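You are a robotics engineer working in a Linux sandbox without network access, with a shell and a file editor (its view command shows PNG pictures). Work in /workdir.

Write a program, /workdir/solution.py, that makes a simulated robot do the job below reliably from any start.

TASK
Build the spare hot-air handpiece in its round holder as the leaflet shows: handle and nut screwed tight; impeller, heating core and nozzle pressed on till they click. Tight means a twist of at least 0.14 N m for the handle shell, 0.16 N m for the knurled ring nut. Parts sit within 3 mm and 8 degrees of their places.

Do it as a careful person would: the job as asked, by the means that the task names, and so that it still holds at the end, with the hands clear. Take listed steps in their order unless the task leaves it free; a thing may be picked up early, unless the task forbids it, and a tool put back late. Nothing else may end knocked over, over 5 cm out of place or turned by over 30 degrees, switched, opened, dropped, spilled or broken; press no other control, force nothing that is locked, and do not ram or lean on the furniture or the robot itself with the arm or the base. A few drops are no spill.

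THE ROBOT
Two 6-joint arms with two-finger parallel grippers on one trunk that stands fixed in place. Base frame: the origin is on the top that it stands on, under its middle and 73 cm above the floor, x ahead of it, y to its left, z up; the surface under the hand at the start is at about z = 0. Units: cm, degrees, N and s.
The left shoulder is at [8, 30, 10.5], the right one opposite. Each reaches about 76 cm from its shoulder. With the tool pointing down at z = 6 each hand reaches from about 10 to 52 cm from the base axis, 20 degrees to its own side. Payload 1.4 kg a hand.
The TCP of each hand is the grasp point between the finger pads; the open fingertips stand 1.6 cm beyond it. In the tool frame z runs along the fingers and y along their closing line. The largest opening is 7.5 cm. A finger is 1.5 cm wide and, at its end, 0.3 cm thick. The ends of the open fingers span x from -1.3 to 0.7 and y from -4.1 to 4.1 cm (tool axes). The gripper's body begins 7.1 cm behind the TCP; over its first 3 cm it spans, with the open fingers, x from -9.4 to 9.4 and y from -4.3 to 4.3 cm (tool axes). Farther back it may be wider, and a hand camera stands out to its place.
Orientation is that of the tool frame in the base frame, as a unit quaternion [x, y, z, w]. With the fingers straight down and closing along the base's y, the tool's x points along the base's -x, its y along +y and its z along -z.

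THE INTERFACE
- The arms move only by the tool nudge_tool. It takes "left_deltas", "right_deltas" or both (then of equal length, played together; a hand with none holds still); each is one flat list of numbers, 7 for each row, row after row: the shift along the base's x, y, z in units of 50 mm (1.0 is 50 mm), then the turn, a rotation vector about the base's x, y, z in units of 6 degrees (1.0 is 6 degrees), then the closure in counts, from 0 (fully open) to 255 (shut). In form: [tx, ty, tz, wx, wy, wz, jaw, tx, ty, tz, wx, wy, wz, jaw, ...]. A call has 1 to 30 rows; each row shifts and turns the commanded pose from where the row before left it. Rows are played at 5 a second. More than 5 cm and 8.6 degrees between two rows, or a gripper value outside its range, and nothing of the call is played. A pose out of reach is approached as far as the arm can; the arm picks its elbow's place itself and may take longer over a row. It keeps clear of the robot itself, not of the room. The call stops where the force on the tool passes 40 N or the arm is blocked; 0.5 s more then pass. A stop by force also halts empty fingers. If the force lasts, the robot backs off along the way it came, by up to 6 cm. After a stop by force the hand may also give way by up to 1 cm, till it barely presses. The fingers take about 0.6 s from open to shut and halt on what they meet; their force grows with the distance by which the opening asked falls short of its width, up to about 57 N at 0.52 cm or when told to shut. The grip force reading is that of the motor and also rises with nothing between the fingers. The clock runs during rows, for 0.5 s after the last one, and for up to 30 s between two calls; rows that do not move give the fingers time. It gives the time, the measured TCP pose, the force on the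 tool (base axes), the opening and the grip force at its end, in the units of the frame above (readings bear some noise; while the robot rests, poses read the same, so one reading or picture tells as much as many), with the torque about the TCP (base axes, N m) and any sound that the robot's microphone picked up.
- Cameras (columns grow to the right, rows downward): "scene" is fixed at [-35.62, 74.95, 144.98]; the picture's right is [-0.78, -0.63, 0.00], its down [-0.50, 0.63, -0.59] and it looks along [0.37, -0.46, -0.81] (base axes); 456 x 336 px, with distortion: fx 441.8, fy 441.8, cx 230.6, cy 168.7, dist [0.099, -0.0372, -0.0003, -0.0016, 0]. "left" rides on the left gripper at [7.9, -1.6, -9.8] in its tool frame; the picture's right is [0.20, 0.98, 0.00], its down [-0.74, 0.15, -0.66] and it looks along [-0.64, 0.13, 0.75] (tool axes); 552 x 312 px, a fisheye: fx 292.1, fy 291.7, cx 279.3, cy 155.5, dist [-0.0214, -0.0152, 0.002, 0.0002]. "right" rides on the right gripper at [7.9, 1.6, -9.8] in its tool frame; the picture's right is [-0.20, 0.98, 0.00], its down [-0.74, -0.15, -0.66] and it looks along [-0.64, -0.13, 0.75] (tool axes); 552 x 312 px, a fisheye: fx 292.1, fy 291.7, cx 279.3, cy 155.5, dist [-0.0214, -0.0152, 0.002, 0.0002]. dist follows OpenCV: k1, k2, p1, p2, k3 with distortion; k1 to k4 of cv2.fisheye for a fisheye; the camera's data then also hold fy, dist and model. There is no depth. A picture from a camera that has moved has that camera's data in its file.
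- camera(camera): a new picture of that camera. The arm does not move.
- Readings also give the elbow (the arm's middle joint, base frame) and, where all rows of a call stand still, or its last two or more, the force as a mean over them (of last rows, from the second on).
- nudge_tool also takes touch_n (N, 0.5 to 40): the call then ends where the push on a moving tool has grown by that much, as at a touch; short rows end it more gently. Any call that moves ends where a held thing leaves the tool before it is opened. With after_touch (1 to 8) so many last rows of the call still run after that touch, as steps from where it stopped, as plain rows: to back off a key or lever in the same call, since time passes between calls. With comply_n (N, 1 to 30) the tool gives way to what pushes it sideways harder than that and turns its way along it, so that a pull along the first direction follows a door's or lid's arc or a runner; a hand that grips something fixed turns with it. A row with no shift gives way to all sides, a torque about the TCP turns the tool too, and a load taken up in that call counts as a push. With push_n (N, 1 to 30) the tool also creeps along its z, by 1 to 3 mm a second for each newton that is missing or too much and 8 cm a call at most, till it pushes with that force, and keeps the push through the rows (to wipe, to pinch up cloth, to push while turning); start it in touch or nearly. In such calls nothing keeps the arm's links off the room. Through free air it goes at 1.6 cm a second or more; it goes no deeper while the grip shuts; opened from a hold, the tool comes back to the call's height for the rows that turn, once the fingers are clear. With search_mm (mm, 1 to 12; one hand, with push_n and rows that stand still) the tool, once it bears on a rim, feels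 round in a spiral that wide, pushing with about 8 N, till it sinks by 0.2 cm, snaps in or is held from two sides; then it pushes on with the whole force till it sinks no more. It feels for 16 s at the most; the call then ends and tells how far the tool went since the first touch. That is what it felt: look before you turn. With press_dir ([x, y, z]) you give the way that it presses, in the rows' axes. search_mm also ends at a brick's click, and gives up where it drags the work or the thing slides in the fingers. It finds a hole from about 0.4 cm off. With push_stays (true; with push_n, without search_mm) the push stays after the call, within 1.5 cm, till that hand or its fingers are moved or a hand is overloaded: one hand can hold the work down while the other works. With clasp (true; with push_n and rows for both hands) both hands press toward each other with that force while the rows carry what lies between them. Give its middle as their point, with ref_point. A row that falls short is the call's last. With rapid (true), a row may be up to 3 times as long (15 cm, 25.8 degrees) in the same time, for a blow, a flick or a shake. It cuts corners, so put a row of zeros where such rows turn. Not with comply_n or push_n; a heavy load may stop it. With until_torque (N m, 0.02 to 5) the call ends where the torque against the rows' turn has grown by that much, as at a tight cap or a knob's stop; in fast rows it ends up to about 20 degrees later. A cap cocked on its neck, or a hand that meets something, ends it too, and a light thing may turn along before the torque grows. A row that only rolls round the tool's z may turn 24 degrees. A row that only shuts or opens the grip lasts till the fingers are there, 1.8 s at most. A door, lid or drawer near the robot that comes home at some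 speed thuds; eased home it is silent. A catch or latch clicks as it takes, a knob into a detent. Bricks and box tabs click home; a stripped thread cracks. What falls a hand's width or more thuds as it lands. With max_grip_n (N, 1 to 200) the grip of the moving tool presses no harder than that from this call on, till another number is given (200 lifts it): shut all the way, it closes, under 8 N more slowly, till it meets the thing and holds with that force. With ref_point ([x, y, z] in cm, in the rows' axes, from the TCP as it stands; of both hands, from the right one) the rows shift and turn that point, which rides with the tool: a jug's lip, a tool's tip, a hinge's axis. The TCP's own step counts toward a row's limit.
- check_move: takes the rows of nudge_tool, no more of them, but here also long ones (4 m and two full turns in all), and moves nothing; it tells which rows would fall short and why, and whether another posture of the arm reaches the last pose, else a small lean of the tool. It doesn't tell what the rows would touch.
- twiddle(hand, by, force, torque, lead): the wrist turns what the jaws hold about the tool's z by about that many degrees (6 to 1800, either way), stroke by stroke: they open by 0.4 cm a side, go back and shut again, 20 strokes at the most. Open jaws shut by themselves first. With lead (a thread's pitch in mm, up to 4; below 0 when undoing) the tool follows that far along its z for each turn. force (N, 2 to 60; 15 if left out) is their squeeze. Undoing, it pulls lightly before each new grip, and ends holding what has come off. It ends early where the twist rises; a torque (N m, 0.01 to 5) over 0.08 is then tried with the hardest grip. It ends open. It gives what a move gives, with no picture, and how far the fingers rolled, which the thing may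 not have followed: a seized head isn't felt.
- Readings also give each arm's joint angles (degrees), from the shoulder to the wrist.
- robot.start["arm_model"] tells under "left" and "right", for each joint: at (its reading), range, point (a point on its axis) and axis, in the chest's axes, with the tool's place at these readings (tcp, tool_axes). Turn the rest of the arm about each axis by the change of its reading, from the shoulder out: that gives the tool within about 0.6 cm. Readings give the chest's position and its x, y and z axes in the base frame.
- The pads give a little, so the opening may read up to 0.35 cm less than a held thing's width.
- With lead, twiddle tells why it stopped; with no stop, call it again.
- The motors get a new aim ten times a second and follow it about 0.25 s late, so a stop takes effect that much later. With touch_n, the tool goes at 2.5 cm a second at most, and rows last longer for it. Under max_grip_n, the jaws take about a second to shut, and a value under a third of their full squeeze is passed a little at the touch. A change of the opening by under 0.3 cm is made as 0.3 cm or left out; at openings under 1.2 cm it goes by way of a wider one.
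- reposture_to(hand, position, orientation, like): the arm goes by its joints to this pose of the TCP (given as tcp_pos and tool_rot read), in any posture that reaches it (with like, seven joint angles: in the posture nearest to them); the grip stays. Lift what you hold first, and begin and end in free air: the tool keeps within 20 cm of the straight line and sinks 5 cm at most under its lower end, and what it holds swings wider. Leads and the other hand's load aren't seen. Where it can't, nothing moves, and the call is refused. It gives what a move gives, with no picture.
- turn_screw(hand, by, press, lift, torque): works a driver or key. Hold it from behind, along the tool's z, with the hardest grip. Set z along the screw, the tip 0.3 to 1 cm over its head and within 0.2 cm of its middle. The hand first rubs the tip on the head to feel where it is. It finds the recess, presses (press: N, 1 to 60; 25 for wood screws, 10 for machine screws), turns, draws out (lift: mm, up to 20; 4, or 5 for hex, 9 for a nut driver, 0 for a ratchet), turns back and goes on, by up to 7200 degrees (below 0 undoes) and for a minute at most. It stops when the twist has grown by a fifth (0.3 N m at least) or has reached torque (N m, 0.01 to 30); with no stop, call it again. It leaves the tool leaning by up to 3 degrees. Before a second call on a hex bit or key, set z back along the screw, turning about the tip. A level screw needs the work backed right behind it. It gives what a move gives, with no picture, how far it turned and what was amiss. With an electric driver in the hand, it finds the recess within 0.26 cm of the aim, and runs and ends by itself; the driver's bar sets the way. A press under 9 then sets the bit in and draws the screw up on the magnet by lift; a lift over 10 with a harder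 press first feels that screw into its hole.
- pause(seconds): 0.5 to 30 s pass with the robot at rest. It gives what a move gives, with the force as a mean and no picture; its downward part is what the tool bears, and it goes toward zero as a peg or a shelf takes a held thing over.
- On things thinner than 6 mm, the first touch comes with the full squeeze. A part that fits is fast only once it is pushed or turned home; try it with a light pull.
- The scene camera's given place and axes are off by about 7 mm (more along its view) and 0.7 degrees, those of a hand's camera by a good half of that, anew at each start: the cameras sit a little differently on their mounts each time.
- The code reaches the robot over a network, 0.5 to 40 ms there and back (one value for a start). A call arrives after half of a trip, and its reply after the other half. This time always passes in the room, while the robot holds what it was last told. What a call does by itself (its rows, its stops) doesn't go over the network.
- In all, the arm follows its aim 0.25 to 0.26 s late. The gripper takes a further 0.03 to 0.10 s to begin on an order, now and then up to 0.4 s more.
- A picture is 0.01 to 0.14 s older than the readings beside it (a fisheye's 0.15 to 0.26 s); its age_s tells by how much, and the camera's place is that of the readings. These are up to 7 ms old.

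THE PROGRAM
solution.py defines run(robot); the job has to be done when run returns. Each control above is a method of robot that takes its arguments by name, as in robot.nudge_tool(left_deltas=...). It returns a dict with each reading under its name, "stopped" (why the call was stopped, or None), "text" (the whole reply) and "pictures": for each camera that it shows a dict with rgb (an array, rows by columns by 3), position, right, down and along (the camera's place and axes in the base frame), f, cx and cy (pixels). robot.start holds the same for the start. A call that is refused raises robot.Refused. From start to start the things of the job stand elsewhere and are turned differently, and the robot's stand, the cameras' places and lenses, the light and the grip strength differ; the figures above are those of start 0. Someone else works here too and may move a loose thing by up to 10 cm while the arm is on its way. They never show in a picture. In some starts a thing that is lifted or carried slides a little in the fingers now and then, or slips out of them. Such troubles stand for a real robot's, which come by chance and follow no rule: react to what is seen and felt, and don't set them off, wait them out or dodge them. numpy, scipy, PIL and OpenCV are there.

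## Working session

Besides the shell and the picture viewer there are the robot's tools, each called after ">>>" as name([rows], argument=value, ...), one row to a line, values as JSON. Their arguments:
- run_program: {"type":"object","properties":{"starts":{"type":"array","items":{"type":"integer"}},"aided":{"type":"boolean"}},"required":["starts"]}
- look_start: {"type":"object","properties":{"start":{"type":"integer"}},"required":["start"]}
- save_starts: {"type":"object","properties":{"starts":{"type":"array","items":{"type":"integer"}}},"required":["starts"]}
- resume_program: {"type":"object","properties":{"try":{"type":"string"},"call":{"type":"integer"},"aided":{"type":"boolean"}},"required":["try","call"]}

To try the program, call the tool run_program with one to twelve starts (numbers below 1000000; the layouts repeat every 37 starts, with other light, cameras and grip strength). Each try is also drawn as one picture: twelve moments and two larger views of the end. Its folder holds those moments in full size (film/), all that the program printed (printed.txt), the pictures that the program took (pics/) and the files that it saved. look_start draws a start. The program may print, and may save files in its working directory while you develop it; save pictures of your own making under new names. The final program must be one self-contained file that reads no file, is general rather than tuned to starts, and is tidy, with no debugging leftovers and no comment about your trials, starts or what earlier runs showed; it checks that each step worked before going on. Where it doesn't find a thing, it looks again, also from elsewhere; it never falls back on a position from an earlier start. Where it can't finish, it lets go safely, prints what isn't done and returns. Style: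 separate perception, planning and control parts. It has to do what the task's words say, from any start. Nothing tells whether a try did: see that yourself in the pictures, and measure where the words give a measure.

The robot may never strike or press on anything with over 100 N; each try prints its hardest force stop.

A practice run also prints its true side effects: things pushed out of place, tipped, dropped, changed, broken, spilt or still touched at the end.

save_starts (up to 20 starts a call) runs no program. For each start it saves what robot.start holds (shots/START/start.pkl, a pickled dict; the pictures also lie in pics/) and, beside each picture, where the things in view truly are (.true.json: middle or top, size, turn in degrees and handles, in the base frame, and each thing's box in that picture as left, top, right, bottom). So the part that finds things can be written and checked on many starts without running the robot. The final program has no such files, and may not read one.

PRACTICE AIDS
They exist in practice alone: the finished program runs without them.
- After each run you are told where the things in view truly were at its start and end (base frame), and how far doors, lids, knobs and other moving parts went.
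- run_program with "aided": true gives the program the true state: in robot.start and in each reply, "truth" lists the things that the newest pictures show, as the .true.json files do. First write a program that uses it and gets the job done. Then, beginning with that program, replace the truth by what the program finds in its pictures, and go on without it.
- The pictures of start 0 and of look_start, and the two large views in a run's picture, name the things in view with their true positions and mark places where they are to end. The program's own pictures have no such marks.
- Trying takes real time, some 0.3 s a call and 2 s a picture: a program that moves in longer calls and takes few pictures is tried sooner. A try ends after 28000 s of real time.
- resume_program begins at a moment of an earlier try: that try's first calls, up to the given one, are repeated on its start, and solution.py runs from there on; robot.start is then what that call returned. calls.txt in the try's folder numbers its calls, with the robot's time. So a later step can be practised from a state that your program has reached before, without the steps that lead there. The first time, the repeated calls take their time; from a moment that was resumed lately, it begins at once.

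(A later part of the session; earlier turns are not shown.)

```bash
cd /workdir; cat src/f_job.py
```

```text
class Scout:
    """Moves the arms through free air, and keeps the world up to date from their pictures."""

    def __init__(self, robot):
        self.rig, self.world = Rig(robot), World()
        self.arms, self.furniture = self.rig.arms, ROBOT_BLOCKS
        self.missing = {}  # the parts that are lost from sight, each with the place where it was last, if there is one

    def note(self, *words): pass  #DEV

    def room_round(self, arm):
        """The function that gives the room round an arm, and round its load, in any postures."""
        other = self.rig.other(arm)
        spheres = arm_spheres(other.calibration, other.q)
        load = None if arm.held is None else to_world(inverse(arm.grip), arm.held.shape.skin())
        return lambda q: room_for(self.world, arm.calibration, q, arm.gap, spheres, load)

    def travel(self, arm, goals):
        """Takes the arm to the first of these postures to which there is a free route. Gives its number."""
        barred = []
        for number, goal in enumerate(np.atleast_2d(goals)[:4]):
            for _ in range(4):
                corners = plan_route(self.room_round(arm), arm.calibration, arm.q, goal, barred)
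                if corners is None:
                    break
                barred.append(arm.follow(corners))
                if barred[-1] is None:
                    return number
        raise NoWay(f"there is no free way for the {arm.side} arm")

    def park(self, arm, clear_of=None):
        """Takes an arm out of the way, also of a posture that the other arm is going to have."""
        goals = parking(arm.calibration)
        room = self.room_round(arm)(goals)
        if clear_of is not None:
            spheres = arm_spheres(self.rig.other(arm).calibration, clear_of)
            room = np.minimum(room, arms_apart(arm_spheres(arm.calibration, goals), spheres) - 3)
        goals = goals[np.argsort(-np.minimum(room, 3), kind="stable")]
        if np.abs(arm.q - goals[0]).max() > 3 * DEG:
            self.travel(arm, goals)

    def look_round(self):
        """Pictures of the whole bench."""
        pictures = []
        for arm in self.arms.values():
            self.park(self.rig.other(arm))
            postures = sweep(arm.side)
            for posture in postures[self.room_round(arm)(postures) > 1.5]:
                with contextlib.suppress(Setback):
                    self.travel(arm, posture)
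                    pictures.append(self.rig.picture(arm))
        return pictures

    def look_at(self, target, ranges, count):
        """Pictures of a place from different sides."""
        pictures = []
        for arm in sorted(self.arms.values(), key=lambda arm: np.linalg.norm(arm.chain.base - target)):
            with contextlib.suppress(Setback):
                while len(pictures) < count:
                    other = self.rig.other(arm)
                    self.park(other)
                    self.travel(arm, plan_view(self.world, arm.calibration, arm.q, arm.gap, rings(target, 1.5, (-1.5, 1.5)),
                                               arm_spheres(other.calibration, other.q), ranges,
                                               [target - picture.eye for picture in pictures]))
                    pictures.append(self.rig.picture(arm))
        return pictures

    def watch(self, arm, tools, step, height, across=None):
        """Brings the other hand's camera, if it can, to where it sees the step's part at this height from the side.

        It looks square to a direction: unless one is given, to that in which the part can slide between the fingers.
        """
        watcher, shape = self.rig.other(arm), SHAPES[step.name]
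        spheres = np.vstack([arm_spheres(arm.calibration, arm.calibration.solve(tool)) for tool in tools])
        points = rings(self.world.built["holder"].at(height), width_of(step.name) / 2, np.r_[-1.2, np.linspace(0, min(shape.height, 5), 3)])
        postures = plan_view(self.world, watcher.calibration, watcher.q, watcher.gap, points, spheres, FROM_THE_SIDE,
                             [np.cross(EZ, tools[0][:3, 1]) if across is None else across], [(tools[0], arm.gap, arm.side)])
        with contextlib.suppress(NoWay):
            self.travel(watcher, postures)

    def survey(self):
        """Looks the bench over, calibrates the arms on what they see, and finds the holder and the parts."""
        self.world.fixtures = ROBOT_BLOCKS + keep_out(0, 90, 13.5, 34)
        for arm in self.arms.values():
            arm.slide(raised(arm.calibration, arm.tool), 3)
        pictures = self.look_round()
        calibrate_roughly(pictures)
        calibrate_on_landmarks(pictures, *BENCH)
        with contextlib.suppress(Setback):
            self.park(self.arms["right"])
        found = {}
        for _ in range(2):
            if len(found) < len(SHAPES):
                found |= find_parts(pictures, [name for name in SHAPES if name not in found], list(found.values()),
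                                    ROBOT_BLOCKS, *BENCH)
                adjust(pictures, list(found.values()), widths=(2, 1.5, 1, 1), calibrate=True, play=1.5)
        if "holder" not in found:
            raise Setback("the holder was not found")
        holder = self.world.built["holder"] = found.pop("holder")
        self.furniture = ROBOT_BLOCKS + find_leaflets(pictures, holder) + find_trays(Chart(pictures, *self.workplace))
        self.world.loose = {name: body for name, body in found.items() if is_outside(body, self.furniture)}
        self.missing = {step.name: None for step in STEPS if step.name not in self.world.loose}
        self.world.fixtures = self.furniture + neighbours(self.world)
        self.note("survey", pictures)  #DEV

    @property
    def workplace(self):
        """The corners of the piece of the bench on which the parts can be."""
        return np.c_[BENCH[:, 0], self.world.built["holder"].foot[1] + np.array([-47, 50])]

    def review(self, pictures):
        """Checks the loose parts that new pictures show well. Those that are not where they were become missing."""
        for body in list(self.world.loose.values()):
            views = [view for view in best_views(pictures, body, 4) if np.linalg.norm(view.eye - body.middle) < 38]
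            if views and follow_part(views, body, [other for other in self.world.bodies if other is not body])[1] < 0.2:
                self.note("gone", body, views)  #DEV
                self.lose(body.name, body.middle)

    def lose(self, name, place):
        self.world.loose.pop(name, None)
        self.missing[name] = place

    def search(self, pictures, low, high):
        """Searches a piece of the bench for all missing parts."""
        adjust(pictures, [], self.world.bodies, (3, 2, 1.5), play=1.5)
        self.review(pictures)
        for name, body in find_parts(pictures, list(self.missing), self.world.bodies, self.furniture, low, high).items():
            self.world.loose[name] = body
            del self.missing[name]
            self.note("found", body, pictures)  #DEV
        self.world.fixtures = self.furniture + neighbours(self.world)

    def look_over(self, name, place):
        """Searches round a place from above, keeping clear of wherever the part may stand there."""
        self.world.fixtures.append(Block(make_pose(place), (11, 11, max(SHAPES[name].height, 2 * SHAPES[name].radius))))
        pictures = self.look_at(place, FROM_ABOVE, 3)
        self.world.fixtures.pop()
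        if pictures:
            self.search(pictures, place[:2] - 17, place[:2] + 17)

    def look_for(self, name):
        """Looks for a missing part round the place where it was last, then all over the bench, then piece by piece."""
        place, self.missing[name] = self.missing[name], None
        if place is not None:
            self.look_over(name, place * (1, 1, 0))
        if name in self.missing:
            self.search(self.look_round(), *self.workplace)
        for aside in (0, 24, -24):
            if name in self.missing:
                self.look_over(name, self.world.built["holder"].foot + (-6, aside, 0))


GRIP_FORCE = {"drum": 35, "motor": 25, "damper": 15, "impeller": 25, "handle": 40, "sleeve": 15, "trim": 20, "core": 30,
              "mica": 15, "barrel": 25, "insulator": 15, "nut": 25, "guard": 20, "nozzle": 30}
# The pads slip before a thread is harmed under the screwing grip. The last turn is slow, with a firmer one.
SCREWING_GRIP, TIGHTENING_GRIP, TIGHT_TORQUE, PRESSING_GRIP, HARDEST_PRESS = 25, 40, 0.25, 50, 32
# Where to try next, as twists from the place seen, when a part lands on a rim.
PECKS = [np.r_[radius * heading(bearing * DEG), 0, 0, spin * DEG] for radius, bearing, spin in (
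    (0, 0, 0), (0, 0, 0), (0.1, 0, 4), (0.1, 120, -4), (0.1, 240, 0), (0.18, 60, 8), (0.18, 180, -8), (0.18, 300, 0))]
HEIGHT_TOLERANCE, ATTEMPTS = 0.2, 9


class Worker(Scout):
    """What the hands do with one part: take it, set it down, slide it on, press it, screw it."""

    intent = None  # the arm that was last sent to work somewhere, and its tool pose there

    def approach(self, arm, tool, gap, distance=BACK_OFF):
        """Brings the open hand to stand off from a grip, and takes a picture from there."""
        goal, self.intent = arm.calibration.solve(backed_off(tool, distance)), (arm.side, tool)
        self.park(self.rig.other(arm), goal)
        self.travel(arm, goal)
        arm.open_to(gap)
        return self.rig.picture(arm)

    def close_in(self, arm, tool):
        """Slides the open fingers round a part."""
        arm.engaged = True
        arm.slide(backed_off(tool, 1.8), touch_n=10)
        arm.settle(backed_off(tool, 1.6), 0.15)
        arm.tare()
        arm.slide(backed_off(tool, 0.3), 0.5, touch_n=10)
        arm.settle(tool, 0.06)
        if np.linalg.norm(twist_between(arm.tool, tool)[:3]) > 0.35:
            self.note("MET", twist_between(arm.tool, tool), way(arm.lead, arm.free_lead), arm.push, arm.force)  #DEV
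            raise Setback(f"the {arm.side} hand's fingers met something")

    def pinch(self, arm, name, force):
        arm.shut(force)
        if not -0.45 < arm.gap - width_of(name) < 0.2:
            raise Setback(f"the fingers did not close on the {name}")

    def hold(self, arm, body, pose):
        """Notes that the hand holds a body, which the pads have centred from this pose in tool axes."""
        centred = make_pose(pose[:3, 3] * (1, 0, 1), swing(pose[:3, 2], unit(pose[:3, 2] * (1, 0, 1))) @ pose[:3, :3])
        arm.held, arm.grip = body, inverse(centred)

    def take(self, name, plan):
        """Takes a loose part from the bench, if it is still where the plan has it."""
        arm, planned = self.arms[plan.side], self.world.loose[name]
        picture = self.approach(arm, skewed(planned.pose @ plan.grip, plan.skew), plan.gap)
        body, worth = follow_part([picture], planned, [other for other in self.world.bodies if other is not planned])
        self.note("take", name, picture, body, twist_between(planned.pose, body.pose), worth)  #DEV
        if not worth > 0.25 or name == "drum" and stub_doubts([picture], body, body.pose[None]) > STUB_HIDDEN:
            self.lose(name, planned.middle)
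        self.review([picture])
        if any(place is not None for place in self.missing.values()):
            raise Moved("a part is not where it was")
        self.world.loose[name] = body
        if np.linalg.norm(body.middle - planned.middle) > 0.7:
            raise Moved(f"the {name} has shifted")
        seen = arm.tool @ inverse(picture.tool) @ body.pose
        try:
            self.close_in(arm, skewed(seen @ plan.grip, plan.skew))
            self.pinch(arm, name, GRIP_FORCE[name])
        except Setback:
            self.lose(name, body.middle)
            raise
        self.hold(arm, self.world.loose.pop(name), inverse(skewed(arm.tool, -plan.skew)) @ seen)
        self.note("gripped", arm.gap, width_of(name), twist_between(seen @ plan.grip, arm.tool))  #DEV
        arm.slide(shifted(arm.tool, 3.5 * EZ), 1.0)
        return arm

    def let_go(self, arm, name, distance=BACK_OFF, room=RELEASE_ROOM):
        self.withdraw(arm, open_gap(name, room), distance)

    def withdraw(self, arm, gap, distance):
        arm.held, arm.engaged = None, False
        arm.open_to(gap)
        reachable = [tool for share in (1, 0.7, 0.4) for tool in [backed_off(arm.tool, share * distance)]
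                     if arm.chain.room(arm.calibration.solve(tool)) > DEG]
        arm.slide(reachable[0] if reachable else shifted(arm.tool, EZ), 1.0)

    def set_down(self, arm, tools):
        """Sets the held part down on the bench, with the first of these tool poses that can be reached."""
        part, postures = arm.held, arm.calibration.solve(shifted(tools, 3.5 * EZ))
        self.intent = arm.side, tools[0]
        self.park(self.rig.other(arm), postures[0])
        tool = tools[self.travel(arm, postures)]
        self.find_load(arm, [self.rig.picture(arm)], [])
        lowest = min(lowest_point(part.name, tool @ inverse(arm.grip))[2], lowest_fingertip(tool, open_gap(part.name)))
        tool = shifted(tool, (0.1 - lowest) * EZ)
        arm.slide(shifted(tool, 0.6 * EZ), 0.8, touch_n=10)
        arm.settle(tool, 0.1)
        part.pose = settled(part.name, arm.load)
        self.world.loose[part.name] = on_bench(part, 0.45)
        self.let_go(arm, part.name, room=FINGER_ROOM)

    def find_load(self, arm, pictures, stack):
        """Finds how the held part sits in the hand, whose own picture is the first, and fits the stack with it."""
        own, part = pictures[0], arm.held
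        part.pose = own.tool @ inverse(arm.grip)
        find_in_hand(pictures, part, own.tool, stack)
        if part.name == "drum":
            find_stub(pictures, part, stack)
        part.expect([0.15, 0.03, 0.15], [0.7 * DEG, 3 * DEG, 0.7 * DEG], 2 * DEG if part.name == "drum" else 1e-3,
                    own.tool[:3, :3], own.tool[:3, 3], own)
        adjust(pictures, [part] + stack, [self.world.built["holder"], *self.world.loose.values()], (2, 1.5, 1, 1), play=2)
        self.note("slid", twist_between(inverse(arm.grip), inverse(own.tool) @ part.pose))  #DEV
        arm.grip = inverse(part.pose) @ own.tool

    def check_stack(self, pictures, others):
        if find_lean(pictures, [body for body in self.world.built.values() if body not in others], others):
            self.world.leaning = True
            raise Setback("the stack leans")

    def measure(self, arm, step, twice=False):
        """Finds the held part and the stack in both cameras. Gives the guide's pose as the arm's readings would have it.

        If told to, the watching camera then goes round to a second side, to see how far off the part is along its first view.
        """
        watcher, part = self.rig.other(arm), arm.held
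        pictures = [self.rig.picture(arm), self.rig.picture(watcher)]
        holder, *stack = self.world.built.values()
        part.pose = arm.load
        if part.foot[2] > self.world.top:
< truncated lines 279-343 >
... step, early, tries):
        """Slides the held part home; where it lands on an edge, lifts it, looks again and tries a little to the side.

        A part that jams twice deep on its guide is left there: it comes free when the fingers no longer cock it.
        """
        height, jams = min(step.mouth, arm.load[2, 3]), 0
        for number, peck in enumerate(PECKS, tries):
            guide = nudged(self.measure(arm, step, twice=number % 3 == 1), peck)
            self.hover(arm, step, guide, height + 0.25, 0.04)
            self.descend(arm, step, guide, step.rest + (early or -0.3))
            height = arm.load[2, 3]
            jams += is_deep(step, height)
            aside = not is_deep(step, height) and np.linalg.norm(to_local(guide, arm.load[:3, 3])[:2]) > 0.33
            if height < step.rest + early + np.clip((step.mouth - step.rest - early) / 2, 0.25, 0.4) and not aside or jams == 2:
                return
            self.hover(arm, step, guide, height + 0.4, 0.1)
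        raise Setback(f"the {step.name} does not slide home")

    def regrip(self, arm, body, grip, distance):
        """Puts the open fingers round a part on the stack. Gives its pose as the arm's readings would have it."""
        picture = self.approach(arm, body.pose @ grip, open_gap(body.name, 0.55), distance)
        holder, *stack = self.world.built.values()
        register(picture, [holder] + stack)
        adjust([picture], stack, [holder], (2, 1.5, 1), play=2)
        self.note("take", body.name, picture, body, np.zeros(6), 0.0)  #DEV
        axis = EZ if angle_between(body.axis, EZ) < COCKED else body.axis
        seen = arm.tool @ inverse(picture.tool) @ make_pose(body.foot, swing(body.axis, axis) @ body.pose[:3, :3])
        self.close_in(arm, seen @ grip)
        return seen

    def reach_for(self, step):
        """Puts the open fingers round the step's part on the stack, with a stiff arm. Gives the arm and the part's pose."""
        body = self.world.built[step.name]
        cost, side, grip = plan_press(self.world, self.rig.calibrations, body)
        self.note("PRESS", cost, side, (body.pose @ grip)[:3, 2])  #DEV
        if not np.isfinite(cost):
            raise Setback(f"no hand can reach the {step.name} on the stack")
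        return self.arms[side], self.regrip(self.arms[side], body, grip, 3.5)

    def press(self, arm, step):
        """Presses the part between the fingers straight down, harder and harder. Tells whether it clicked."""
        self.pinch(arm, step.name, PRESSING_GRIP)
        arm.tare()
        start = arm.tool
        for _ in range(HARDEST_PRESS // 3):
            sunk = start[2, 3] - arm.tool[2, 3]
            if self.rig.clicked or sunk > step.rest - step.seat + 1.5:
                break
            drift = arm.calibration.solve(shifted(start, -sunk * EZ)) - arm.calibration.solve(arm.tool)
            if arm.play([arm.motors + 0.7 * drift] * 2, rests=2, lead=arm.lead + arm.lead_for(3))["stopped"]:
                break
            self.note("   press", twist_between(start, arm.tool), arm.push, arm.force)  #DEV
        arm.relax()
        return self.rig.clicked

    def stroke(self, arm, name, centre, angle, pace, force):
        """Grips a part and turns it clockwise, pressing lightly. Gives why that stopped, if it did, and the last twist."""
        self.pinch(arm, name, force)
        arm.tare()
        reply = arm.circle(centre, -angle, pace, rests=2, lead=arm.lead + arm.lead_for(2), until_torque=TIGHT_TORQUE)
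        twist = arm.torque[2]
        self.note("   stroke", arm.torque, arm.force, arm.gap, arm.tool[2, 3], force)  #DEV
        arm.relax()
        return reply["stopped"] or "", twist

    def screw(self, step):
        """Turns a part clockwise, stroke by stroke, until a slow stroke is stopped by the twist. Gives the arm."""
        body = self.world.built[step.name]
        cost, side, grips = plan_strokes(self.world, self.rig.calibrations, body)
        self.note("STROKES", cost, side, len(grips), (body.pose @ grips[0])[:3, 2])  #DEV
        if not np.isfinite(cost):
            raise Setback(f"no hand can turn the {step.name}")
        arm, span, turned, snug = self.arms[side], (len(grips) - 1) * 15 * DEG, 0, False
        seen = self.regrip(arm, body, grips[0], BACK_OFF)
        while turned < 4.5 * 2 * np.pi:
            start = shifted(seen, -np.clip(seen[2, 3] - step.seat, 0, min(0.03 * turned, 0.3)) * EZ) @ grips[0]
            arm.circle(seen[:3, 3], wrap(azimuth(start[:3, 1]) - azimuth(arm.tool[:3, 1])))
            arm.settle(start, 0.1)
            angle, pace, force = (28 * DEG, DEG, TIGHTENING_GRIP) if snug else (span, 7 * DEG, SCREWING_GRIP)
            stop, twist = self.stroke(arm, step.name, seen[:3, 3], angle, pace, force)
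            if snug and "torque" in stop:
                self.let_go(arm, step.name)
                return arm
            arm.open_to(open_gap(step.name, 0.55))
            turned, snug = turned + angle, bool(stop) or twist > TIGHT_TORQUE / 2
        raise Setback(f"the {step.name} does not come tight")


class Job(Worker):
    """The steps of the leaflet in their order, each one checked, and tried in other ways until it has worked."""

    def __init__(self, robot):
        super().__init__(robot)
        self.done = []

    def run(self):
        try:
            self.survey()
            for step in STEPS:
                self.do(step)
                self.done.append(step.name)
                self.note("done", step)  #DEV
        except TROUBLES as setback:
            print(f"Stopped, as {setback}. Not done:", ", ".join(step.name for step in STEPS[len(self.done):]))
        for arm in self.arms.values():
            with contextlib.suppress(*TROUBLES):
                self.free_hand(arm)
            with contextlib.suppress(*TROUBLES):
                self.park(arm)

    def do(self, step):
        self.rig.clicked, self.world.mishaps = False, []
        for attempt in range(ATTEMPTS):
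            try:
                if attempt:
                    self.recover()
                if step.name == "handle" and step.name not in self.world.built:
                    self.make_room(step)
                if step.name not in self.world.built:
                    self.put_on(step)
                return self.finish(step)
            except TROUBLES as setback:
                print(f"Trying again, as {setback}.")
                if self.intent is not None and not isinstance(setback, Moved):
                    self.world.mishaps.append(self.intent)
                self.intent = None
                self.note("SETBACK", setback)  #DEV
        raise Setback(f"the {step.name} could not be fitted")

    def free_hand(self, arm):
        """Sets down what a hand holds, or leaves it on its guide, or opens the hand and takes it back from what it has met."""
        if arm.held is not None:
            name, place, step = arm.held.name, arm.load[:3, 3], STEPS[len(self.done)]
            over_stack = name == step.name and np.linalg.norm((place - self.world.built["holder"].foot)[:2]) < 1.5
            if over_stack and (arm.slipped or is_deep(step, place[2])):
                self.world.build(step, step.rest)
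                return self.let_go(arm, name)
            if not arm.slipped:
                arm.slide(shifted(arm.tool, over_stack * max(self.world.top + HOVER - place[2], 0) * EZ), 0.6)
                tools = plan_set_down(self.world, arm.calibration, name, arm.grip)
                if len(tools) == 0:
                    raise Setback(f"there is no place for the {name}")
                return self.set_down(arm, tools[:4])
            arm.held = None
            self.lose(name, place)
        if arm.engaged:
            self.withdraw(arm, arm.opening, 3.5)

    def recover(self):
        """Frees the hands after a setback, and finds out where the parts are."""
        for arm in self.arms.values():
            self.free_hand(arm)
        if self.world.leaning:
            self.straighten()
        for name in [name for name, place in self.missing.items() if place is not None]:
            if name in self.missing:
                self.look_for(name)

    def rebuild(self):
        """Notes that the stack stands upright. Gives the steps whose parts are on it."""
        steps = [step for step in STEPS if step.name in self.world.built]
        for step in steps:
            self.world.build(step, step.seat if step.name in self.done else step.rest)
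        return steps

    def straighten(self):
        """Looks at the stack from the side. If it still leans, takes it by a part and stands it upright."""
        pictures = self.look_at(self.world.built["holder"].at(0.7 * self.world.top), FROM_THE_SIDE, 3)
        step = [step for step in self.rebuild() if stays_put(step)][-1]
        body = self.world.built[step.name]
        upright = body.pose
        if find_lean(pictures, list(self.world.built.values())):
            self.note("LEAN", step.name, pictures, body)  #DEV
            arm, _ = self.reach_for(step)
            self.pinch(arm, step.name, GRIP_FORCE[step.name])
            arm.slide(upright @ inverse(body.pose) @ arm.tool, 0.3, rests=2, touch_n=15)
            self.let_go(arm, step.name, 3.5)
            self.rebuild()
        self.world.leaning = False

    def shift_aside(self, name):
        plan = Transfers(self.world, self.rig.calibrations, name).aside()
        self.note("ASIDE", name, plan.cost)  #DEV
        if np.isfinite(plan.cost):
            self.set_down(self.take(name, plan), (plan.goal @ plan.grip)[None])

    def make_room(self, step):
        """Moves those parts away from the holder that no hand could take once the stack has grown."""
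        for later in STEPS[STEPS.index(step) + 1:]:
            body = self.world.loose.get(later.name)
            if body is not None and np.linalg.norm(body.middle - self.world.built["holder"].foot) < 13:
                if Transfers(world_at(self.world, later), self.rig.calibrations, later.name).to_stack(later).cost > 2 * RELAY_COST + 4:
                    self.shift_aside(later.name)

    def put_on(self, step):
        """Takes the step's part, by way of the bench if it needs another grip, and slides it on its guide."""
        if step.name in self.missing:
            self.look_for(step.name)
        if step.name in self.missing:  # nowhere on the bench, so the stack is the place to look
            del self.missing[step.name]
            self.world.build(step, step.rest)
            return
        for _ in range(4):
            plan = Transfers(self.world, self.rig.calibrations, step.name).to_stack(step)
            self.note("PLAN", step.name, plan)  #DEV
            if not np.isfinite(plan.cost):
                self.clear_round(step.name)
            elif plan.early is None:
                self.set_down(self.take(step.name, plan), (plan.goal @ plan.grip)[None])
            else:
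                arm = self.take(step.name, plan)
                return self.slide_on(arm, step, self.bring(arm, step, plan))
        raise Setback(f"there is no way to bring the {step.name} to the stack")

    def clear_round(self, name):
        """Moves a part that is hemmed in, or else one of its nearest neighbours."""
        place = self.world.loose[name].middle
        for body in sorted(self.world.loose.values(), key=lambda body: body.distance(place))[:3]:
            self.shift_aside(body.name)
            if self.world.loose[body.name] is not body:
                return
        self.lose(name, place)
        raise Setback(f"no hand can take the {name} where it is seen")

    def slide_on(self, arm, step, early):
        """Lowers the held part to its rest, presses it home if this grip allows, and lets go."""
        for tries in range(3):
            self.lower(arm, step, early, tries)
            if step.finish != "click" or early or stays_put(step) and press_cost(arm.calibration, arm.tool) > REGRIP_COST + 1:
                break
            if self.press(arm, step) or stays_put(step):
                break
            arm.slide(shifted(arm.tool, (step.mouth + 0.6 - arm.load[2, 3]) * EZ), 0.6)
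        else:
            raise Setback(f"the {step.name} did not click")
        self.world.build(step, step.seat if self.rig.clicked else step.rest)
        self.let_go(arm, step.name)

    def height_on_stack(self, step, expected):
        """How high the step's part sits. If the cameras do not confirm what is expected, one looks from elsewhere."""
        pictures = [self.rig.picture(arm) for arm in self.arms.values()]
        for again in (False, True):
            part = self.world.build(step, expected)
            if again:
                pictures = self.look_at(part.middle, FROM_THE_SIDE, 3) or pictures
            self.check_stack(pictures, [part])
            worth = find_on_stack(pictures, part, [body for body in self.world.built.values() if body is not part],
                                  np.arange(step.seat - 0.3, step.mouth + 0.3, 0.05), np.array([7, 13, 20] * again) * DEG)
            self.note("HEIGHT", step.name, pictures, part, expected, worth)  #DEV
            height = part.foot[2] + part.shape.radius * max(angle_between(part.axis, EZ) - COCKED, 0)
            if worth > 0.33 and abs(height - expected) < HEIGHT_TOLERANCE:
                return self.world.build(step, expected).foot[2]
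        if not worth > 0.22:
            self.lose(step.name, self.world.built.pop(step.name).middle)
            raise Setback(f"the {step.name} is not on the stack")
        return height

    def finish(self, step):
        """Checks that the part has come to its rest, then presses or screws it home, and checks that too."""
        clicked = step.finish == "click" and self.rig.clicked
        if self.height_on_stack(step, step.seat if clicked else step.rest) > step.rest + HEIGHT_TOLERANCE and not clicked:
            arm, seen = self.reach_for(step)
            self.pinch(arm, step.name, GRIP_FORCE[step.name])
            self.hold(arm, self.world.built.pop(step.name), inverse(arm.tool) @ seen)
            self.watch(arm, [arm.tool, self.aim(arm, step, self.world.built[step.guide].pose, step.rest)], step, seen[2, 3])
            self.slide_on(arm, step, self.release_height(arm, step, 0))
            raise Setback(f"the {step.name} had stuck")
        if step.finish == "click" and not clicked:
            arm, _ = self.reach_for(step)
            clicked = self.press(arm, step)
            self.let_go(arm, step.name, 3.5)
            if not clicked:
                raise Setback(f"the {step.name} did not click")
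        elif step.finish == "screw":
            arm = self.screw(step)
            self.watch(arm, [arm.tool], step, step.seat)
            if self.height_on_stack(step, step.seat) > step.seat + HEIGHT_TOLERANCE:
                raise Setback(f"the {step.name} is not home")
        self.world.build(step, step.seat)


def run(robot):
    Job(robot).run()
```

```bash
cd /workdir; sed -n 270,350p src/f_job.py
```

```text
        """Finds the held part and the stack in both cameras. Gives the guide's pose as the arm's readings would have it.

        If told to, the watching camera then goes round to a second side, to see how far off the part is along its first view.
        """
        watcher, part = self.rig.other(arm), arm.held
        pictures = [self.rig.picture(arm), self.rig.picture(watcher)]
        holder, *stack = self.world.built.values()
        part.pose = arm.load
        if part.foot[2] > self.world.top:
            self.check_stack(pictures, [part])
        for picture in pictures:
            register(picture, [holder] + stack, [part])
        self.find_load(arm, pictures, stack)
        if twice:
            sight, low = unit(part.middle - pictures[1].eye), self.aim(arm, step, self.world.built[step.guide].pose, step.rest)
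            self.watch(arm, [arm.tool, low, backed_off(low, BACK_OFF)], step, part.foot[2], sight)
            pictures.append(self.rig.picture(watcher))
            register(pictures[2], [holder] + stack, [part])
            find_along(sight, pictures[0], pictures[2], part, stack)
            self.find_load(arm, pictures, stack)
            arm.bias = pictures[0].play
        self.note("measure", step.name, pictures, part, self.world.built[step.guide])  #DEV
        return arm.tool @ inverse(pictures[0].tool) @ self.world.built[step.guide].pose

    def aim(self, arm, step, guide, height):
        """The tool pose that has the held part's foot at this height on the guide's axis."""
        now = arm.load
        rotation = guide[:3, :3] if step.name == "drum" else swing(now[:3, 2], guide[:3, 2]) @ now[:3, :3]
        return make_pose(guide[:3, 3] + guide[:3, 2] * (height - guide[2, 3]) / guide[2, 2], rotation) @ arm.grip

    def hover(self, arm, step, guide, height, tolerance):
        arm.settle(self.aim(arm, step, guide, height), tolerance, inverse(arm.grip)[:3, 3])

    def bring(self, arm, step, plan):
        """Carries the held part over the stack and lines it up just above its mouth. Gives the height to let it go at."""
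        above = self.world.top + HOVER
        tools = [shifted(plan.goal, (h - step.rest) * EZ) @ arm.grip for h in (step.mouth + 0.4, above, step.rest)]
        self.intent = arm.side, tools[2]
        self.park(self.rig.other(arm), arm.calibration.solve(tools[1]))
        self.travel(arm, arm.calibration.solve(plan_stops(self.world, arm.calibration, step.name, tools[1])))
        self.note("STOP", (arm.tool - tools[1])[:3, 3])  #DEV
        self.watch(arm, tools + [backed_off(tools[2], BACK_OFF), arm.tool], step, step.mouth + 0.4)
        guide = self.measure(arm, step)
        early = self.release_height(arm, step, plan.early)
        if arm.load[2, 3] < above - 0.4:
            arm.slide(shifted(arm.tool, (above - arm.load[2, 3]) * EZ), 0.6)
        arm.slide(self.aim(arm, step, guide, above), 0.8, touch_n=8)
        self.hover(arm, step, guide, above - 0.2, 0.1)
        arm.slide(self.aim(arm, step, guide, step.mouth + 0.6), 0.6, touch_n=8)
        self.hover(arm, step, guide, step.mouth + 0.4, 0.06)
        return early

    def release_height(self, arm, step, planned):
        tool = self.aim(arm, step, self.world.built[step.guide].pose, step.rest)
        early = release_height(self.world, arm.calibration, step, tool, planned)
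        if early is None:
            raise Setback(f"the {step.name} sits too badly in the hand")
        return early

    def descend(self, arm, step, guide, goal):
        """Lowers the held part along the guide until it is at the goal or meets resistance."""
        arm.tare()
        for _ in range(30):
            height = arm.load[2, 3]
            entering = not is_deep(step, height)
            if height < goal + 0.05 or arm.push > (1.5 if height < step.rest + 0.2 else 2.5 if entering else 5):
                break
            stride = 0.5 if entering or arm.push > 1.5 else 1.5
            if arm.slide(self.aim(arm, step, guide, max(height - stride, goal - 0.15)), 0.5, rests=1)["stopped"]:
                break
        self.note("   down", arm.load[2, 3], to_local(guide, arm.load[:3, 3])[:2] * 10, arm.push, arm.force)  #DEV
        arm.relax()

    def lower(self, arm, step, early, tries):
        """Slides the held part home; where it lands on an edge, lifts it, looks again and tries a little to the side.

        A part that jams twice deep on its guide is left there: it comes free when the fingers no longer cock it.
        """
        height, jams = min(step.mouth, arm.load[2, 3]), 0
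        for number, peck in enumerate(PECKS, tries):
            guide = nudged(self.measure(arm, step, twice=number % 3 == 1), peck)
```

```bash
cd /workdir; cat src/c_search.py
```

```text
def features_of(picture):
    """Distinctive spots, spread over the whole picture: their pixels and their descriptions."""
    grey = cv2.cvtColor((255 * (picture.rgb / 255) ** 0.6).astype(np.uint8), cv2.COLOR_RGB2GRAY)
    spots, codes = cv2.SIFT_create(contrastThreshold=0.003, edgeThreshold=7).detectAndCompute(grey, None)
    pixels, strength = np.array([spot.pt for spot in spots]), np.array([spot.response * spot.size for spot in spots])
    cell = (pixels // 40) @ (1, 100)
    keep = (((cell[:, None] == cell) & (strength[:, None] < strength)).sum(1) < 10) & (picture.clear(pixels) > 0.9)
    return pixels[keep], np.sqrt(codes[keep] / codes[keep].sum(1, keepdims=True))


def crossings(eyes, rays):
    """For pairs of rays: where they come nearest, their miss there as an angle, and how well they fix that point."""
    normal, base = np.cross(rays[..., 0, :], rays[..., 1, :]), eyes[..., 1, :] - eyes[..., 0, :]
    sine = np.linalg.norm(normal, axis=-1) + 1e-6
    depths = (np.cross(base[..., None, :], rays[..., ::-1, :]) * normal[..., None, :]).sum(-1) / sine[..., None] ** 2
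    miss = (base * normal).sum(-1) / sine / np.maximum(depths.mean(-1), 10)
    return (eyes + depths[..., None] * rays).mean(-2), miss, sine * ((depths > 12) & (depths < 65)).all(-1)


def tie_rays(pictures):
    """Spots that two pictures share: the numbers of both pictures, and both rays in the cameras' axes."""
    features, numbers, rays = [features_of(picture) for picture in pictures], [], []
    for pair in itertools.combinations(range(len(pictures)), 2):
        likeness = features[pair[0]][1] @ features[pair[1]][1].T
        best, (second, first) = likeness.argmax(1), np.partition(likeness, -2, axis=1)[:, -2:].T
        sure = np.flatnonzero((likeness.argmax(0)[best] == np.arange(len(best))) & (1 - first < 0.55 * (1 - second)))
        rays.append(np.stack([pictures[n].rays(features[n][0][spots]) @ pictures[n].pose[:3, :3]
                              for n, spots in zip(pair, (sure, best[sure]))], 1))
        numbers += [pair] * len(sure)
    return np.array(numbers), np.vstack(rays)


def calibrate_roughly(pictures):
    """A first calibration of both arms: rays to the same spot have to meet, and most of the low spots lie on the bench."""
    calibrations = list(dict.fromkeys(picture.calibration for picture in pictures))
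    for calibration in calibrations:
        find_camera_seat([picture for picture in pictures if picture.calibration is calibration])
    numbers, rays = tie_rays(pictures)
    usual, spread = np.tile(Calibration.USUAL[:11], 2), np.tile(Calibration.SPREAD[:11], 2)

    def meet(deviations, chosen=slice(None)):
        for calibration, values in zip(calibrations, np.split(usual + deviations * spread, 2)):
            calibration.values[:11] = values
        for picture in pictures:
            picture.refresh()
        cameras = np.array([picture.pose for picture in pictures])[numbers[chosen]]
        return crossings(cameras[..., :3, 3], (cameras[..., :3, :3] @ rays[chosen, ..., None])[..., 0])

    def residuals(deviations, chosen, on_bench, width):
        points, miss, sine = meet(deviations, chosen)
        return np.r_[np.arctan(miss / width), on_bench * np.arctan(points[:, 2] / (40 * width)), 2 * deviations]

    deviations = np.zeros(len(usual))
    for width in np.array([5, 2, 1, 0.5, 0.3]) * DEG:
        points, miss, sine = meet(deviations)
        chosen = (np.abs(miss) < 3 * width) & (sine > 0.2) & (points[:, 2] > -1 - 200 * width)
        on_bench = sine * (np.abs(points[:, 2]) < 0.4 + 70 * width) * (width < 1.5 * DEG)
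        deviations = least_squares(residuals, deviations, max_nfev=6, args=(chosen, on_bench[chosen], width)).x
    meet(deviations)


class Chart:
    """A piece of the bench in level layers, each with the level edges (as doubled angles) that the pictures agree on."""

    CELL, LAYER, LAYERS = 0.2, 0.4, 34

    def __init__(self, pictures, low, high):
        self.low, size = np.array(low, float), np.ceil(np.subtract(high, low) / self.CELL).astype(int)
        self.layers = [np.zeros((size[1], size[0], 3), np.float32) for _ in range(self.LAYERS)]
        for picture in pictures:
            height, below = picture.eye[2], picture.eye[:2]
            flat, pitch = self.laid_flat(picture)
            for layer, level in zip(self.layers, np.arange(0, height - 8, self.LAYER)):
                stretch = height / (height - level) / pitch
                offset = (self.low - below) * stretch + (len(flat) - 1) / 2
                layer += cv2.warpAffine(flat, np.c_[np.eye(2) * stretch * self.CELL, offset], tuple(size),
                                        flags=cv2.INTER_LINEAR | cv2.WARP_INVERSE_MAP)
        for n, layer in enumerate(self.layers):
            self.layers[n] = [layer[..., i] / (layer[..., 2] + 0.25) for i in (0, 1)]

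    @staticmethod
    def laid_flat(picture, reach=1.5, count=75, zoom=8):
        """The picture's edges as if it showed the bench alone, times a weight, and that weight; and the size of a pixel."""
        height = picture.eye[2]
        ticks = (np.arange(count) - (count - 1) / 2) * 2 * reach / count
        offsets = np.dstack(np.meshgrid(ticks, ticks) + (-np.ones((count, count)),))
        pixels = cv2.resize(picture.project(picture.eye + offsets * height), None, fx=zoom, fy=zoom)
        nearness = cv2.resize(np.minimum(30 / height / np.linalg.norm(offsets, axis=2), 1.2) ** 3, None, fx=zoom, fy=zoom)
        weight = (picture.clear(pixels) * nearness)[..., None].astype(np.float32)
        return np.dstack([edge_field(picture.colours(pixels), 1.0) * weight, weight]), 2 * reach * height / count / zoom

    def response(self, points, tangents):
        """For each place on the chart, how well edges through these points lie on its edges when they are moved there."""
        total = np.zeros_like(self.layers[0][0])
        rows, columns = total.shape
        cells = np.round(points / (self.CELL, self.CELL, self.LAYER)).astype(int)
        for (dx, dy, level), angle in zip(cells, -double_angle(unit(tangents[:, :2])).astype(np.float32) / len(points)):
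            target = total[max(-dy, 0):max(rows - dy, 0), max(-dx, 0):max(columns - dx, 0)][:rows - abs(dy), :columns - abs(dx)]
            for layer, share in zip(self.layers[min(max(level, 0), self.LAYERS - 1)], angle):
                target += layer[max(dy, 0):, max(dx, 0):][:target.shape[0], :target.shape[1]] * share
        return total

    def peaks(self, poses, points, tangents, count):
        """The best places for edges (in a thing's own frame) in any of these poses: the responses and the moved poses."""
        best, which = np.zeros_like(self.layers[0][0]), np.zeros(self.layers[0][0].shape, int)
        for n, pose in enumerate(poses):
            response = self.response(to_world(pose, points), tangents @ pose[:3, :3].T)
            which[response > best], best = n, np.maximum(best, response)
        rows, columns = np.nonzero((best >= cv2.dilate(best, np.ones((9, 9)))) & (best > 0.03))
        order = np.argsort(-best[rows, columns])[:count]
        rows, columns = rows[order], columns[order]
        places = np.c_[np.c_[columns, rows] * self.CELL + self.low, 0 * rows]
        return best[rows, columns], make_pose(places) @ poses[which[rows, columns]]


@functools.lru_cache(None)
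def template_of(name, tilt):
    """A part at rest in all headings that differ, and points and tangents on the level edges that show from above."""
    shape, pose = SHAPES[name], resting(name, tilt)
    eyes = to_local(pose, 30 * EZ + 12 * heading(np.arange(5) * 0.4 * np.pi))
    points, tangents = (np.vstack(column) for column in zip(*[shape.outline(eye, 0.3) for eye in eyes]))
    level = np.flatnonzero(np.abs(tangents @ pose[2, :3]) < 0.5)
    level = level[(np.arange(90 if name == "holder" else 48) * 0.618034 % 1 * len(level)).astype(int)]
    headings = np.arange(0, 360, 10 if shape.height < 9 else 6) if np.sin(tilt) > 0.1 else range(0, 90, 5) if name == "holder" else [0]
    return make_pose(rotation=about(2, np.array(headings) * DEG)) @ pose, points[level], tangents[level]


def colours_at(pictures, points, others=()):
    """For sets of points, their colour in the pictures: log brightness, and the logs of red and blue against green."""
    total, weights = 0, 1e-6
    for picture in pictures:
        pixels = picture.project(points)
        weight = picture.clear(pixels) * np.linalg.norm(points - picture.eye, axis=2).clip(25) ** -3 * 3e4
        for other in others:
            hidden = other.shape.hides(to_local(other.pose, picture.eye), to_local(other.pose, points.reshape(-1, 3)))
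            weight = weight * np.where(hidden, 0.01, 1).reshape(weight.shape)
        total = total + (np.log(picture.colours(pixels) + 8) * weight[..., None]).sum(1)
        weights = weights + weight.sum(1, keepdims=True)
    return total / weights @ np.array([[1 / 3, 1, 0], [1 / 3, -1, -1], [1 / 3, 0, 1]])


COLOURS = {"holder": (5.0, 0.03, -0.02), "drum": (3.5, 0.1, -0.1), "motor": (4.75, 0.11, -0.16), "damper": (4.5, 0.23, -1.15),
           "impeller": (5.0, 0.04, -0.08), "handle": (3.85, 0.05, -0.05), "sleeve": (4.0, -0.37, 0.39),
           "trim": (4.25, 0.88, -0.21), "core": (5.15, 0.06, -0.12), "mica": (4.05, 0.29, -0.51),
           "barrel": (4.35, 0.15, -0.25), "insulator": (4.5, 0.32, -0.49), "nut": (3.85, 0.07, -0.11),
           "guard": (4.4, 0.11, -0.17), "nozzle": (4.2, 0.27, -0.73)}
STUB_HUE, STUB_HIDDEN = (0.63, -0.67), 0.3
TOPPLING, COCKED = ("handle", "core", "nozzle"), 4 * DEG


def off_colour(pictures, name, points, others=()):
    """A penalty for each set of points: nothing where the pictures show the thing's colour, up to 1 where they do not."""
    colour = np.array(COLOURS[name])
    spread = (0.3, 0.12, 0.12) + 0.15 * np.abs(colour) * (0, 1, 1)
    squares = (((colours_at(pictures, points, others) - colour) / spread) ** 2).sum(1)
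    return squares / (squares + 16)


def rests_of(name):
    """The tilts at which a part can rest, each with a penalty: some need a fall, some one end on the holder's plate."""
    if name == "holder":
        return [(0, 0)]
    rests = [(0, 0), (lying_tilt(name), 0 if name in TOPPLING else 0.12)]
    rests += [(lying_tilt(name) + sign * PLATE_TOP / (0.75 * SHAPES[name].height), 0.06) for sign in (1, -1) if name in TOPPLING]
    return rests + [(np.pi, 0.12)] * (name in ("drum", "motor", "impeller", "barrel", "nut"))


def leans(body):
    """Whether a body is at a tilt that it cannot have on the bare bench."""
    return np.abs(angle_between(body.axis, EZ) - np.array([0, lying_tilt(body.name), np.pi])).min() > 3.5 * DEG


def on_bench(body, doubt=1.0):
    """Lets a body move as far as its rest on the bench allows; doubt is how far off its place may be."""
    spin, body.doubt = 5 * DEG if body.shape.block is not None else 1e-3, doubt
    if leans(body):
        return body.expect([doubt, doubt, 0.04], np.array([4, 4, 10]) * DEG, spin, pivot=lowest_point(body.name, body.pose))
    if abs(body.axis[2]) > 0.9:
        return body.expect([doubt, doubt, 0.015], 0.1 * DEG, spin)
    return body.expect([doubt, doubt, 0.03], np.array([0.5, 0.5, 10]) * DEG, spin, pivot=body.middle)


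def proposals(pictures, chart, name, rests, count):
    """The likeliest poses of a part on a chart, by edges and colour: (worth, penalty of that rest, pose), best first."""
    found = []
    for tilt, penalty in rests:
        responses, poses = chart.peaks(*template_of(name, tilt), 60 if tilt == 0 else 150)
        if len(poses):
            worths = responses - penalty - off_colour(pictures, name, to_world(poses, SHAPES[name].bulk[::2]))
            found += [(worth, penalty, pose) for worth, pose in zip(worths, poses)]
    return sorted(found, key=lambda proposal: -proposal[0])[:count]


def turned_right(pictures, body):
    """Gives the holder and the drum their headings: the slot is on the worker's side, and the stub is orange."""
    if body.name == "holder":
        body.pose = min(body.pose @ SPINS[::6], key=lambda pose: pose[0, 0])
    elif body.name == "drum":
        poses = body.pose @ make_pose(rotation=about(2, np.arange(0, 360, 4) * DEG))
        doubts = stub_doubts(pictures, body, poses)
        body.pose = poses[sum(np.roll(doubts, k) / (2 + abs(k)) for k in range(-4, 5)).argmin()]
    return body


def stub_doubts(pictures, drum, poses):
    """For poses of the drum that differ in their spin: how far the hue at the stub's place is from the stub's."""
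    points = to_world(poses, box_corners(np.linspace(3, 4.1, 5), (-0.2, 0.2), STUB_HEIGHT + np.array([-0.2, 0.2])))
    middles, hidden = points.mean(1), True
    for picture in pictures:
        hidden &= (drum.shape.hides(to_local(drum.pose, picture.eye), to_local(drum.pose, middles))
                   | (picture.clear(picture.project(middles)) < 0.5))
    off_hue = np.linalg.norm(colours_at(pictures, points, [drum])[:, 1:] - STUB_HUE, axis=1)
    return np.where(hidden, STUB_HIDDEN, np.minimum(off_hue, 0.5)) + (middles[:, 2] < 0.3)


def find_stub(pictures, drum, others):
    """Spins the drum, by a little, to where its stub lies on edges and has its hue."""
    spins = np.arange(-20, 20.1, 0.7) * DEG
    poses = drum.pose @ make_pose(rotation=about(2, spins))
    worths = -stub_doubts(pictures, drum, poses) - 0.3 * np.abs(spins)
    for outline in outlines_of(pictures, [drum], others):
        if outline.beyond(drum.shape.radius + 0.1).count:
            worths += outline.fit(poses) / max(outline.count, 10) / len(pictures)
    drum.pose = poses[worths.argmax()]


def best_views(pictures, body, count):
    """The pictures that show most of a body, from nearest."""
    points = to_world(body.pose, body.shape.bulk)
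    worths = np.array([picture.clear(picture.project(points)).mean() ** 2
                       / max(np.linalg.norm(body.middle - picture.eye), 20) for picture in pictures])
    return [pictures[i] for i in np.argsort(-worths)[:count] if worths[i] > 0.002]


def evidence(pictures, body, others=(), by_colour=0.7):
    """How well the pictures bear a body out, by its outline and its colour: about 0.7 if it is there, under 0.3 if not."""
    outlines = outlines_of(pictures, [body], others)
    shares = [outline.count / outline.possible for outline in outlines]
    if sum(shares) < 0.3:
        return np.nan
    others = [other for other in others if other is not body]
    colour = off_colour(pictures, body.name, to_world(body.pose, body.shape.bulk)[None], others)[0]
    return np.average([outline.support() for outline in outlines], weights=shares) - by_colour * colour


def overlap(a, b):
    return (a.distance(to_world(b.pose, b.shape.bulk * (0.7, 0.7, 1))) < 0.15).mean() > 0.1 or np.linalg.norm(a.middle - b.middle) < 1.5


def is_outside(body, blocks):
    return all(block.distance(body.middle) > 0 for block in blocks)


def likely_poses(pictures, names, chart):
    """The proposals for these parts in all of their rests: (name, penalty of that rest, pose)."""
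    return [(name, penalty, pose) for name in names
            for _, penalty, pose in proposals(pictures, chart, name, rests_of(name), 8 if name in TOPPLING else 4)]


def try_nearby(pictures, body, doubt, others, ticks=19):
    """Shifts and turns a part on the bench, within the doubt about its place, to where it lies best on edges."""
    turns = about(2, np.array([0] if abs(body.axis[2]) > 0.9 else range(-3, 4)) * 8 * DEG * doubt)
    shifts = box_corners(*[np.linspace(-2.4, 2.4, ticks) * doubt] * 2, [0])
    poses = (make_pose(body.middle + shifts[:, None], turns) @ make_pose(-body.middle) @ body.pose).reshape(-1, 4, 4)
    best_pose(pictures, body, poses, 0.015 * np.linalg.norm(poses[:, :3, 3] - body.foot, axis=1) ** 2 / doubt ** 2, others)


def find_parts(pictures, names, known, fixtures, low, high):
    """Searches a piece of the bench for these parts, beside the known bodies and outside the fixtures. Gives them by name."""
    candidates = []
    for name, penalty, pose in likely_poses(pictures, names, Chart(pictures, low, high)):
        body = on_bench(turned_right(pictures, Body(name, pose)))
        views = best_views(pictures, body, 6)
        if abs(body.axis[2]) < 0.9:
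            try_nearby(views, body, 0.25, known, 9)
        adjust(views, [body], widths=(3, 2, 1.5, 1), play=0, others=known)
        candidates.append((np.nan_to_num(evidence(views, body, known)) - penalty, body))
    found = {}
    for worth, body in sorted(candidates, key=lambda candidate: (candidate[1].name != "holder", -candidate[0])):
        others, skin = [*known, *found.values()], to_world(body.pose, body.shape.skin())
        borne = not leans(body) or any(other.name == "holder" and other.distance(skin).min() < 0.5 for other in others)
        free = not any(overlap(other, body) for other in others) and is_outside(body, fixtures)
        if worth > 0.3 and borne and free and body.name not in found:
            found[body.name] = on_bench(body, 0.2)
    return found


def follow_part(pictures, expected, others):
    """Finds a loose part near where it is expected. Gives the part as it is found, and the evidence for it."""
    body = on_bench(Body(expected.name, expected.pose), expected.doubt)
    try_nearby(pictures, body, expected.doubt, others)
    adjust(pictures, [body], widths=(2, 1.5, 1, 1), play=1.5, others=others)
    return on_bench(body, 0.25), evidence(pictures, body, others, 0.35)


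def find_on_stack(pictures, part, stack, heights, tilts):
    """Fits the stack, and on it a part at one of these heights, upright or cocked by one of the tilts. Gives its evidence."""
    holder, *rest = stack
    for picture in pictures:
        register(picture, stack, [part])
    rises = heights - part.foot[2]
    cocks = np.vstack([np.zeros((1, 3))] + [tilt * heading(np.arange(12) * 30 * DEG) for tilt in tilts])
    poses = make_pose(part.foot + rises[:, None, None] * part.axis, turn(cocks) @ part.pose[:3, :3])
    penalty = 0.04 * np.minimum(np.abs(rises), 1)[:, None] + 0.06 * cocks.any(1)
    best_pose(pictures, part, poses.reshape(-1, 4, 4), penalty.ravel(), rest)
    doubt = 1 if angle_between(part.axis, EZ) < COCKED else 3
    part.expect([0.04 * doubt, 0.04 * doubt, 0.3], doubt * DEG, 3 * DEG if part.name == "drum" else 1e-3, parent=part.parent)
    adjust(pictures, rest + [part], [holder], (2, 1.5, 1), play=2)
    return evidence(pictures, part, rest, 0.25)


def find_lean(pictures, stack, others=()):
    """Tells whether the pictures show the stack leaning in its holder. If they do, its parts are given that lean."""
    holder, *parts = stack
    if not parts:
        return False
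    ticks = np.arange(-15, 15.1, 0.6) * DEG
    tilts, pivot = box_corners(ticks, ticks, [0]), parts[0].at(0.9)
    angles = np.linalg.norm(tilts, axis=1)
    moves = make_pose(pivot + parts[0].shape.radius * angles[:, None] * EZ, turn(tilts)) @ make_pose(-pivot)
    fits, count = np.zeros(len(tilts)), 60
    for picture in pictures:
        outlines = outlines_of([picture], parts, [holder, *others])
        fit = sum((outline.fit(moves @ outline.body.pose) for outline in outlines), np.zeros(len(tilts)))
        fits += cv2.dilate(fit.reshape(len(ticks), -1), np.ones((3, 3))).ravel()
        count += sum(outline.count for outline in outlines)
    if fits.max() - fits[angles < COCKED].max() < 0.13 * count:
        return False
    for part in parts:
        part.pose = moves[fits.argmax()] @ part.pose
    parts[0].expect(0.1, DEG, 2 * DEG, parent=holder)
    return True


def calibrate_on_landmarks(pictures, low, high):
    """Refines a rough calibration on the upright parts that are plainest to see."""
    chart, landmarks = Chart(pictures, low, high), []
    for name in SHAPES:
        landmarks += [on_bench(turned_right(pictures, Body(name, pose)))
                      for worth, _, pose in proposals(pictures, chart, name, [(0, 0)], 1) if worth > 0.3]
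    adjust(pictures, landmarks, widths=(5, 4, 3, 2, 1.5, 1), calibrate=True, play=1.5)
    return landmarks


def find_leaflets(pictures, holder):
    """The leaflets on their stands behind the holder and to its sides: where a sheet's width of paper begins."""
    xs, ys = holder.foot[0] + np.arange(0, 32, 0.5), holder.foot[1] + np.arange(-85, 60, 0.5)
    colours = colours_at(pictures, box_corners(xs, ys, [0])[:, None]).reshape(len(xs), len(ys), 3)
    white = colours_at(pictures, to_world(holder.pose, box_corners((-2.5, 0, 2.5), (-4.3, 4.3), [PLATE_TOP]))[None])[0]
    paper = np.clip(1.3 - np.linalg.norm((colours - white)[..., 1:], axis=2) / 0.25, 0, 1) * (colours[..., 0] > white[0] - 0.3)
    ticks, headings, responses = np.arange(-25, 25.1, 0.5), np.arange(-18, 18.1, 1.5) * DEG, []
    for rotation in about(2, headings):
        depth, side, _ = (box_corners(ticks, ticks, [0]) @ rotation).T.reshape(3, len(ticks), -1)
        sheet = (depth > 0) & (depth < 2) & (np.abs(side) < LEAFLET_HALF[1])
        round_it = (depth > -1.5) & (depth < 2) & (np.abs(side) < LEAFLET_HALF[1] + 3) & ~sheet
        responses.append(cv2.filter2D(paper, -1, sheet / sheet.sum() - round_it / round_it.sum()))
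    best, leaflets = np.max(responses, 0), []
    while best.max() > 0.4:
        i, j = np.unravel_index(best.argmax(), best.shape)
        rotation = about(2, headings[np.array(responses)[:, i, j].argmax()]) @ about(1, LEAFLET_LEAN)
        leaflets.append(Block(make_pose((xs[i], ys[j], 0), rotation) @ make_pose(LEAFLET_HALF * (1, 0, 1)), LEAFLET_HALF + (0.5, 1.2, 0.5)))
        best[:, np.abs(ys - ys[j]) < 38] = 0
    return leaflets


def find_trays(chart):
    """The scrap tray, if it is on the chart: the one thing of the neighbour's that stands among the parts."""
    corners = box_corners((-1, 1), (-1, 1), [2])[[0, 1, 3, 2]] * TRAY_HALF
    sides, share = np.roll(corners, -1, 0) - corners, np.linspace(0.15, 0.85, 12)[:, None, None]
    responses, poses = chart.peaks(make_pose(rotation=about(2, np.arange(0, 180, 5) * DEG)), np.vstack(corners + share * sides),
                                   np.tile(sides, (len(share), 1)), 1)
    return [Block(shifted(pose, TRAY_HALF * EZ), TRAY_HALF + 0.2) for pose in poses[responses > 0.4]]
```

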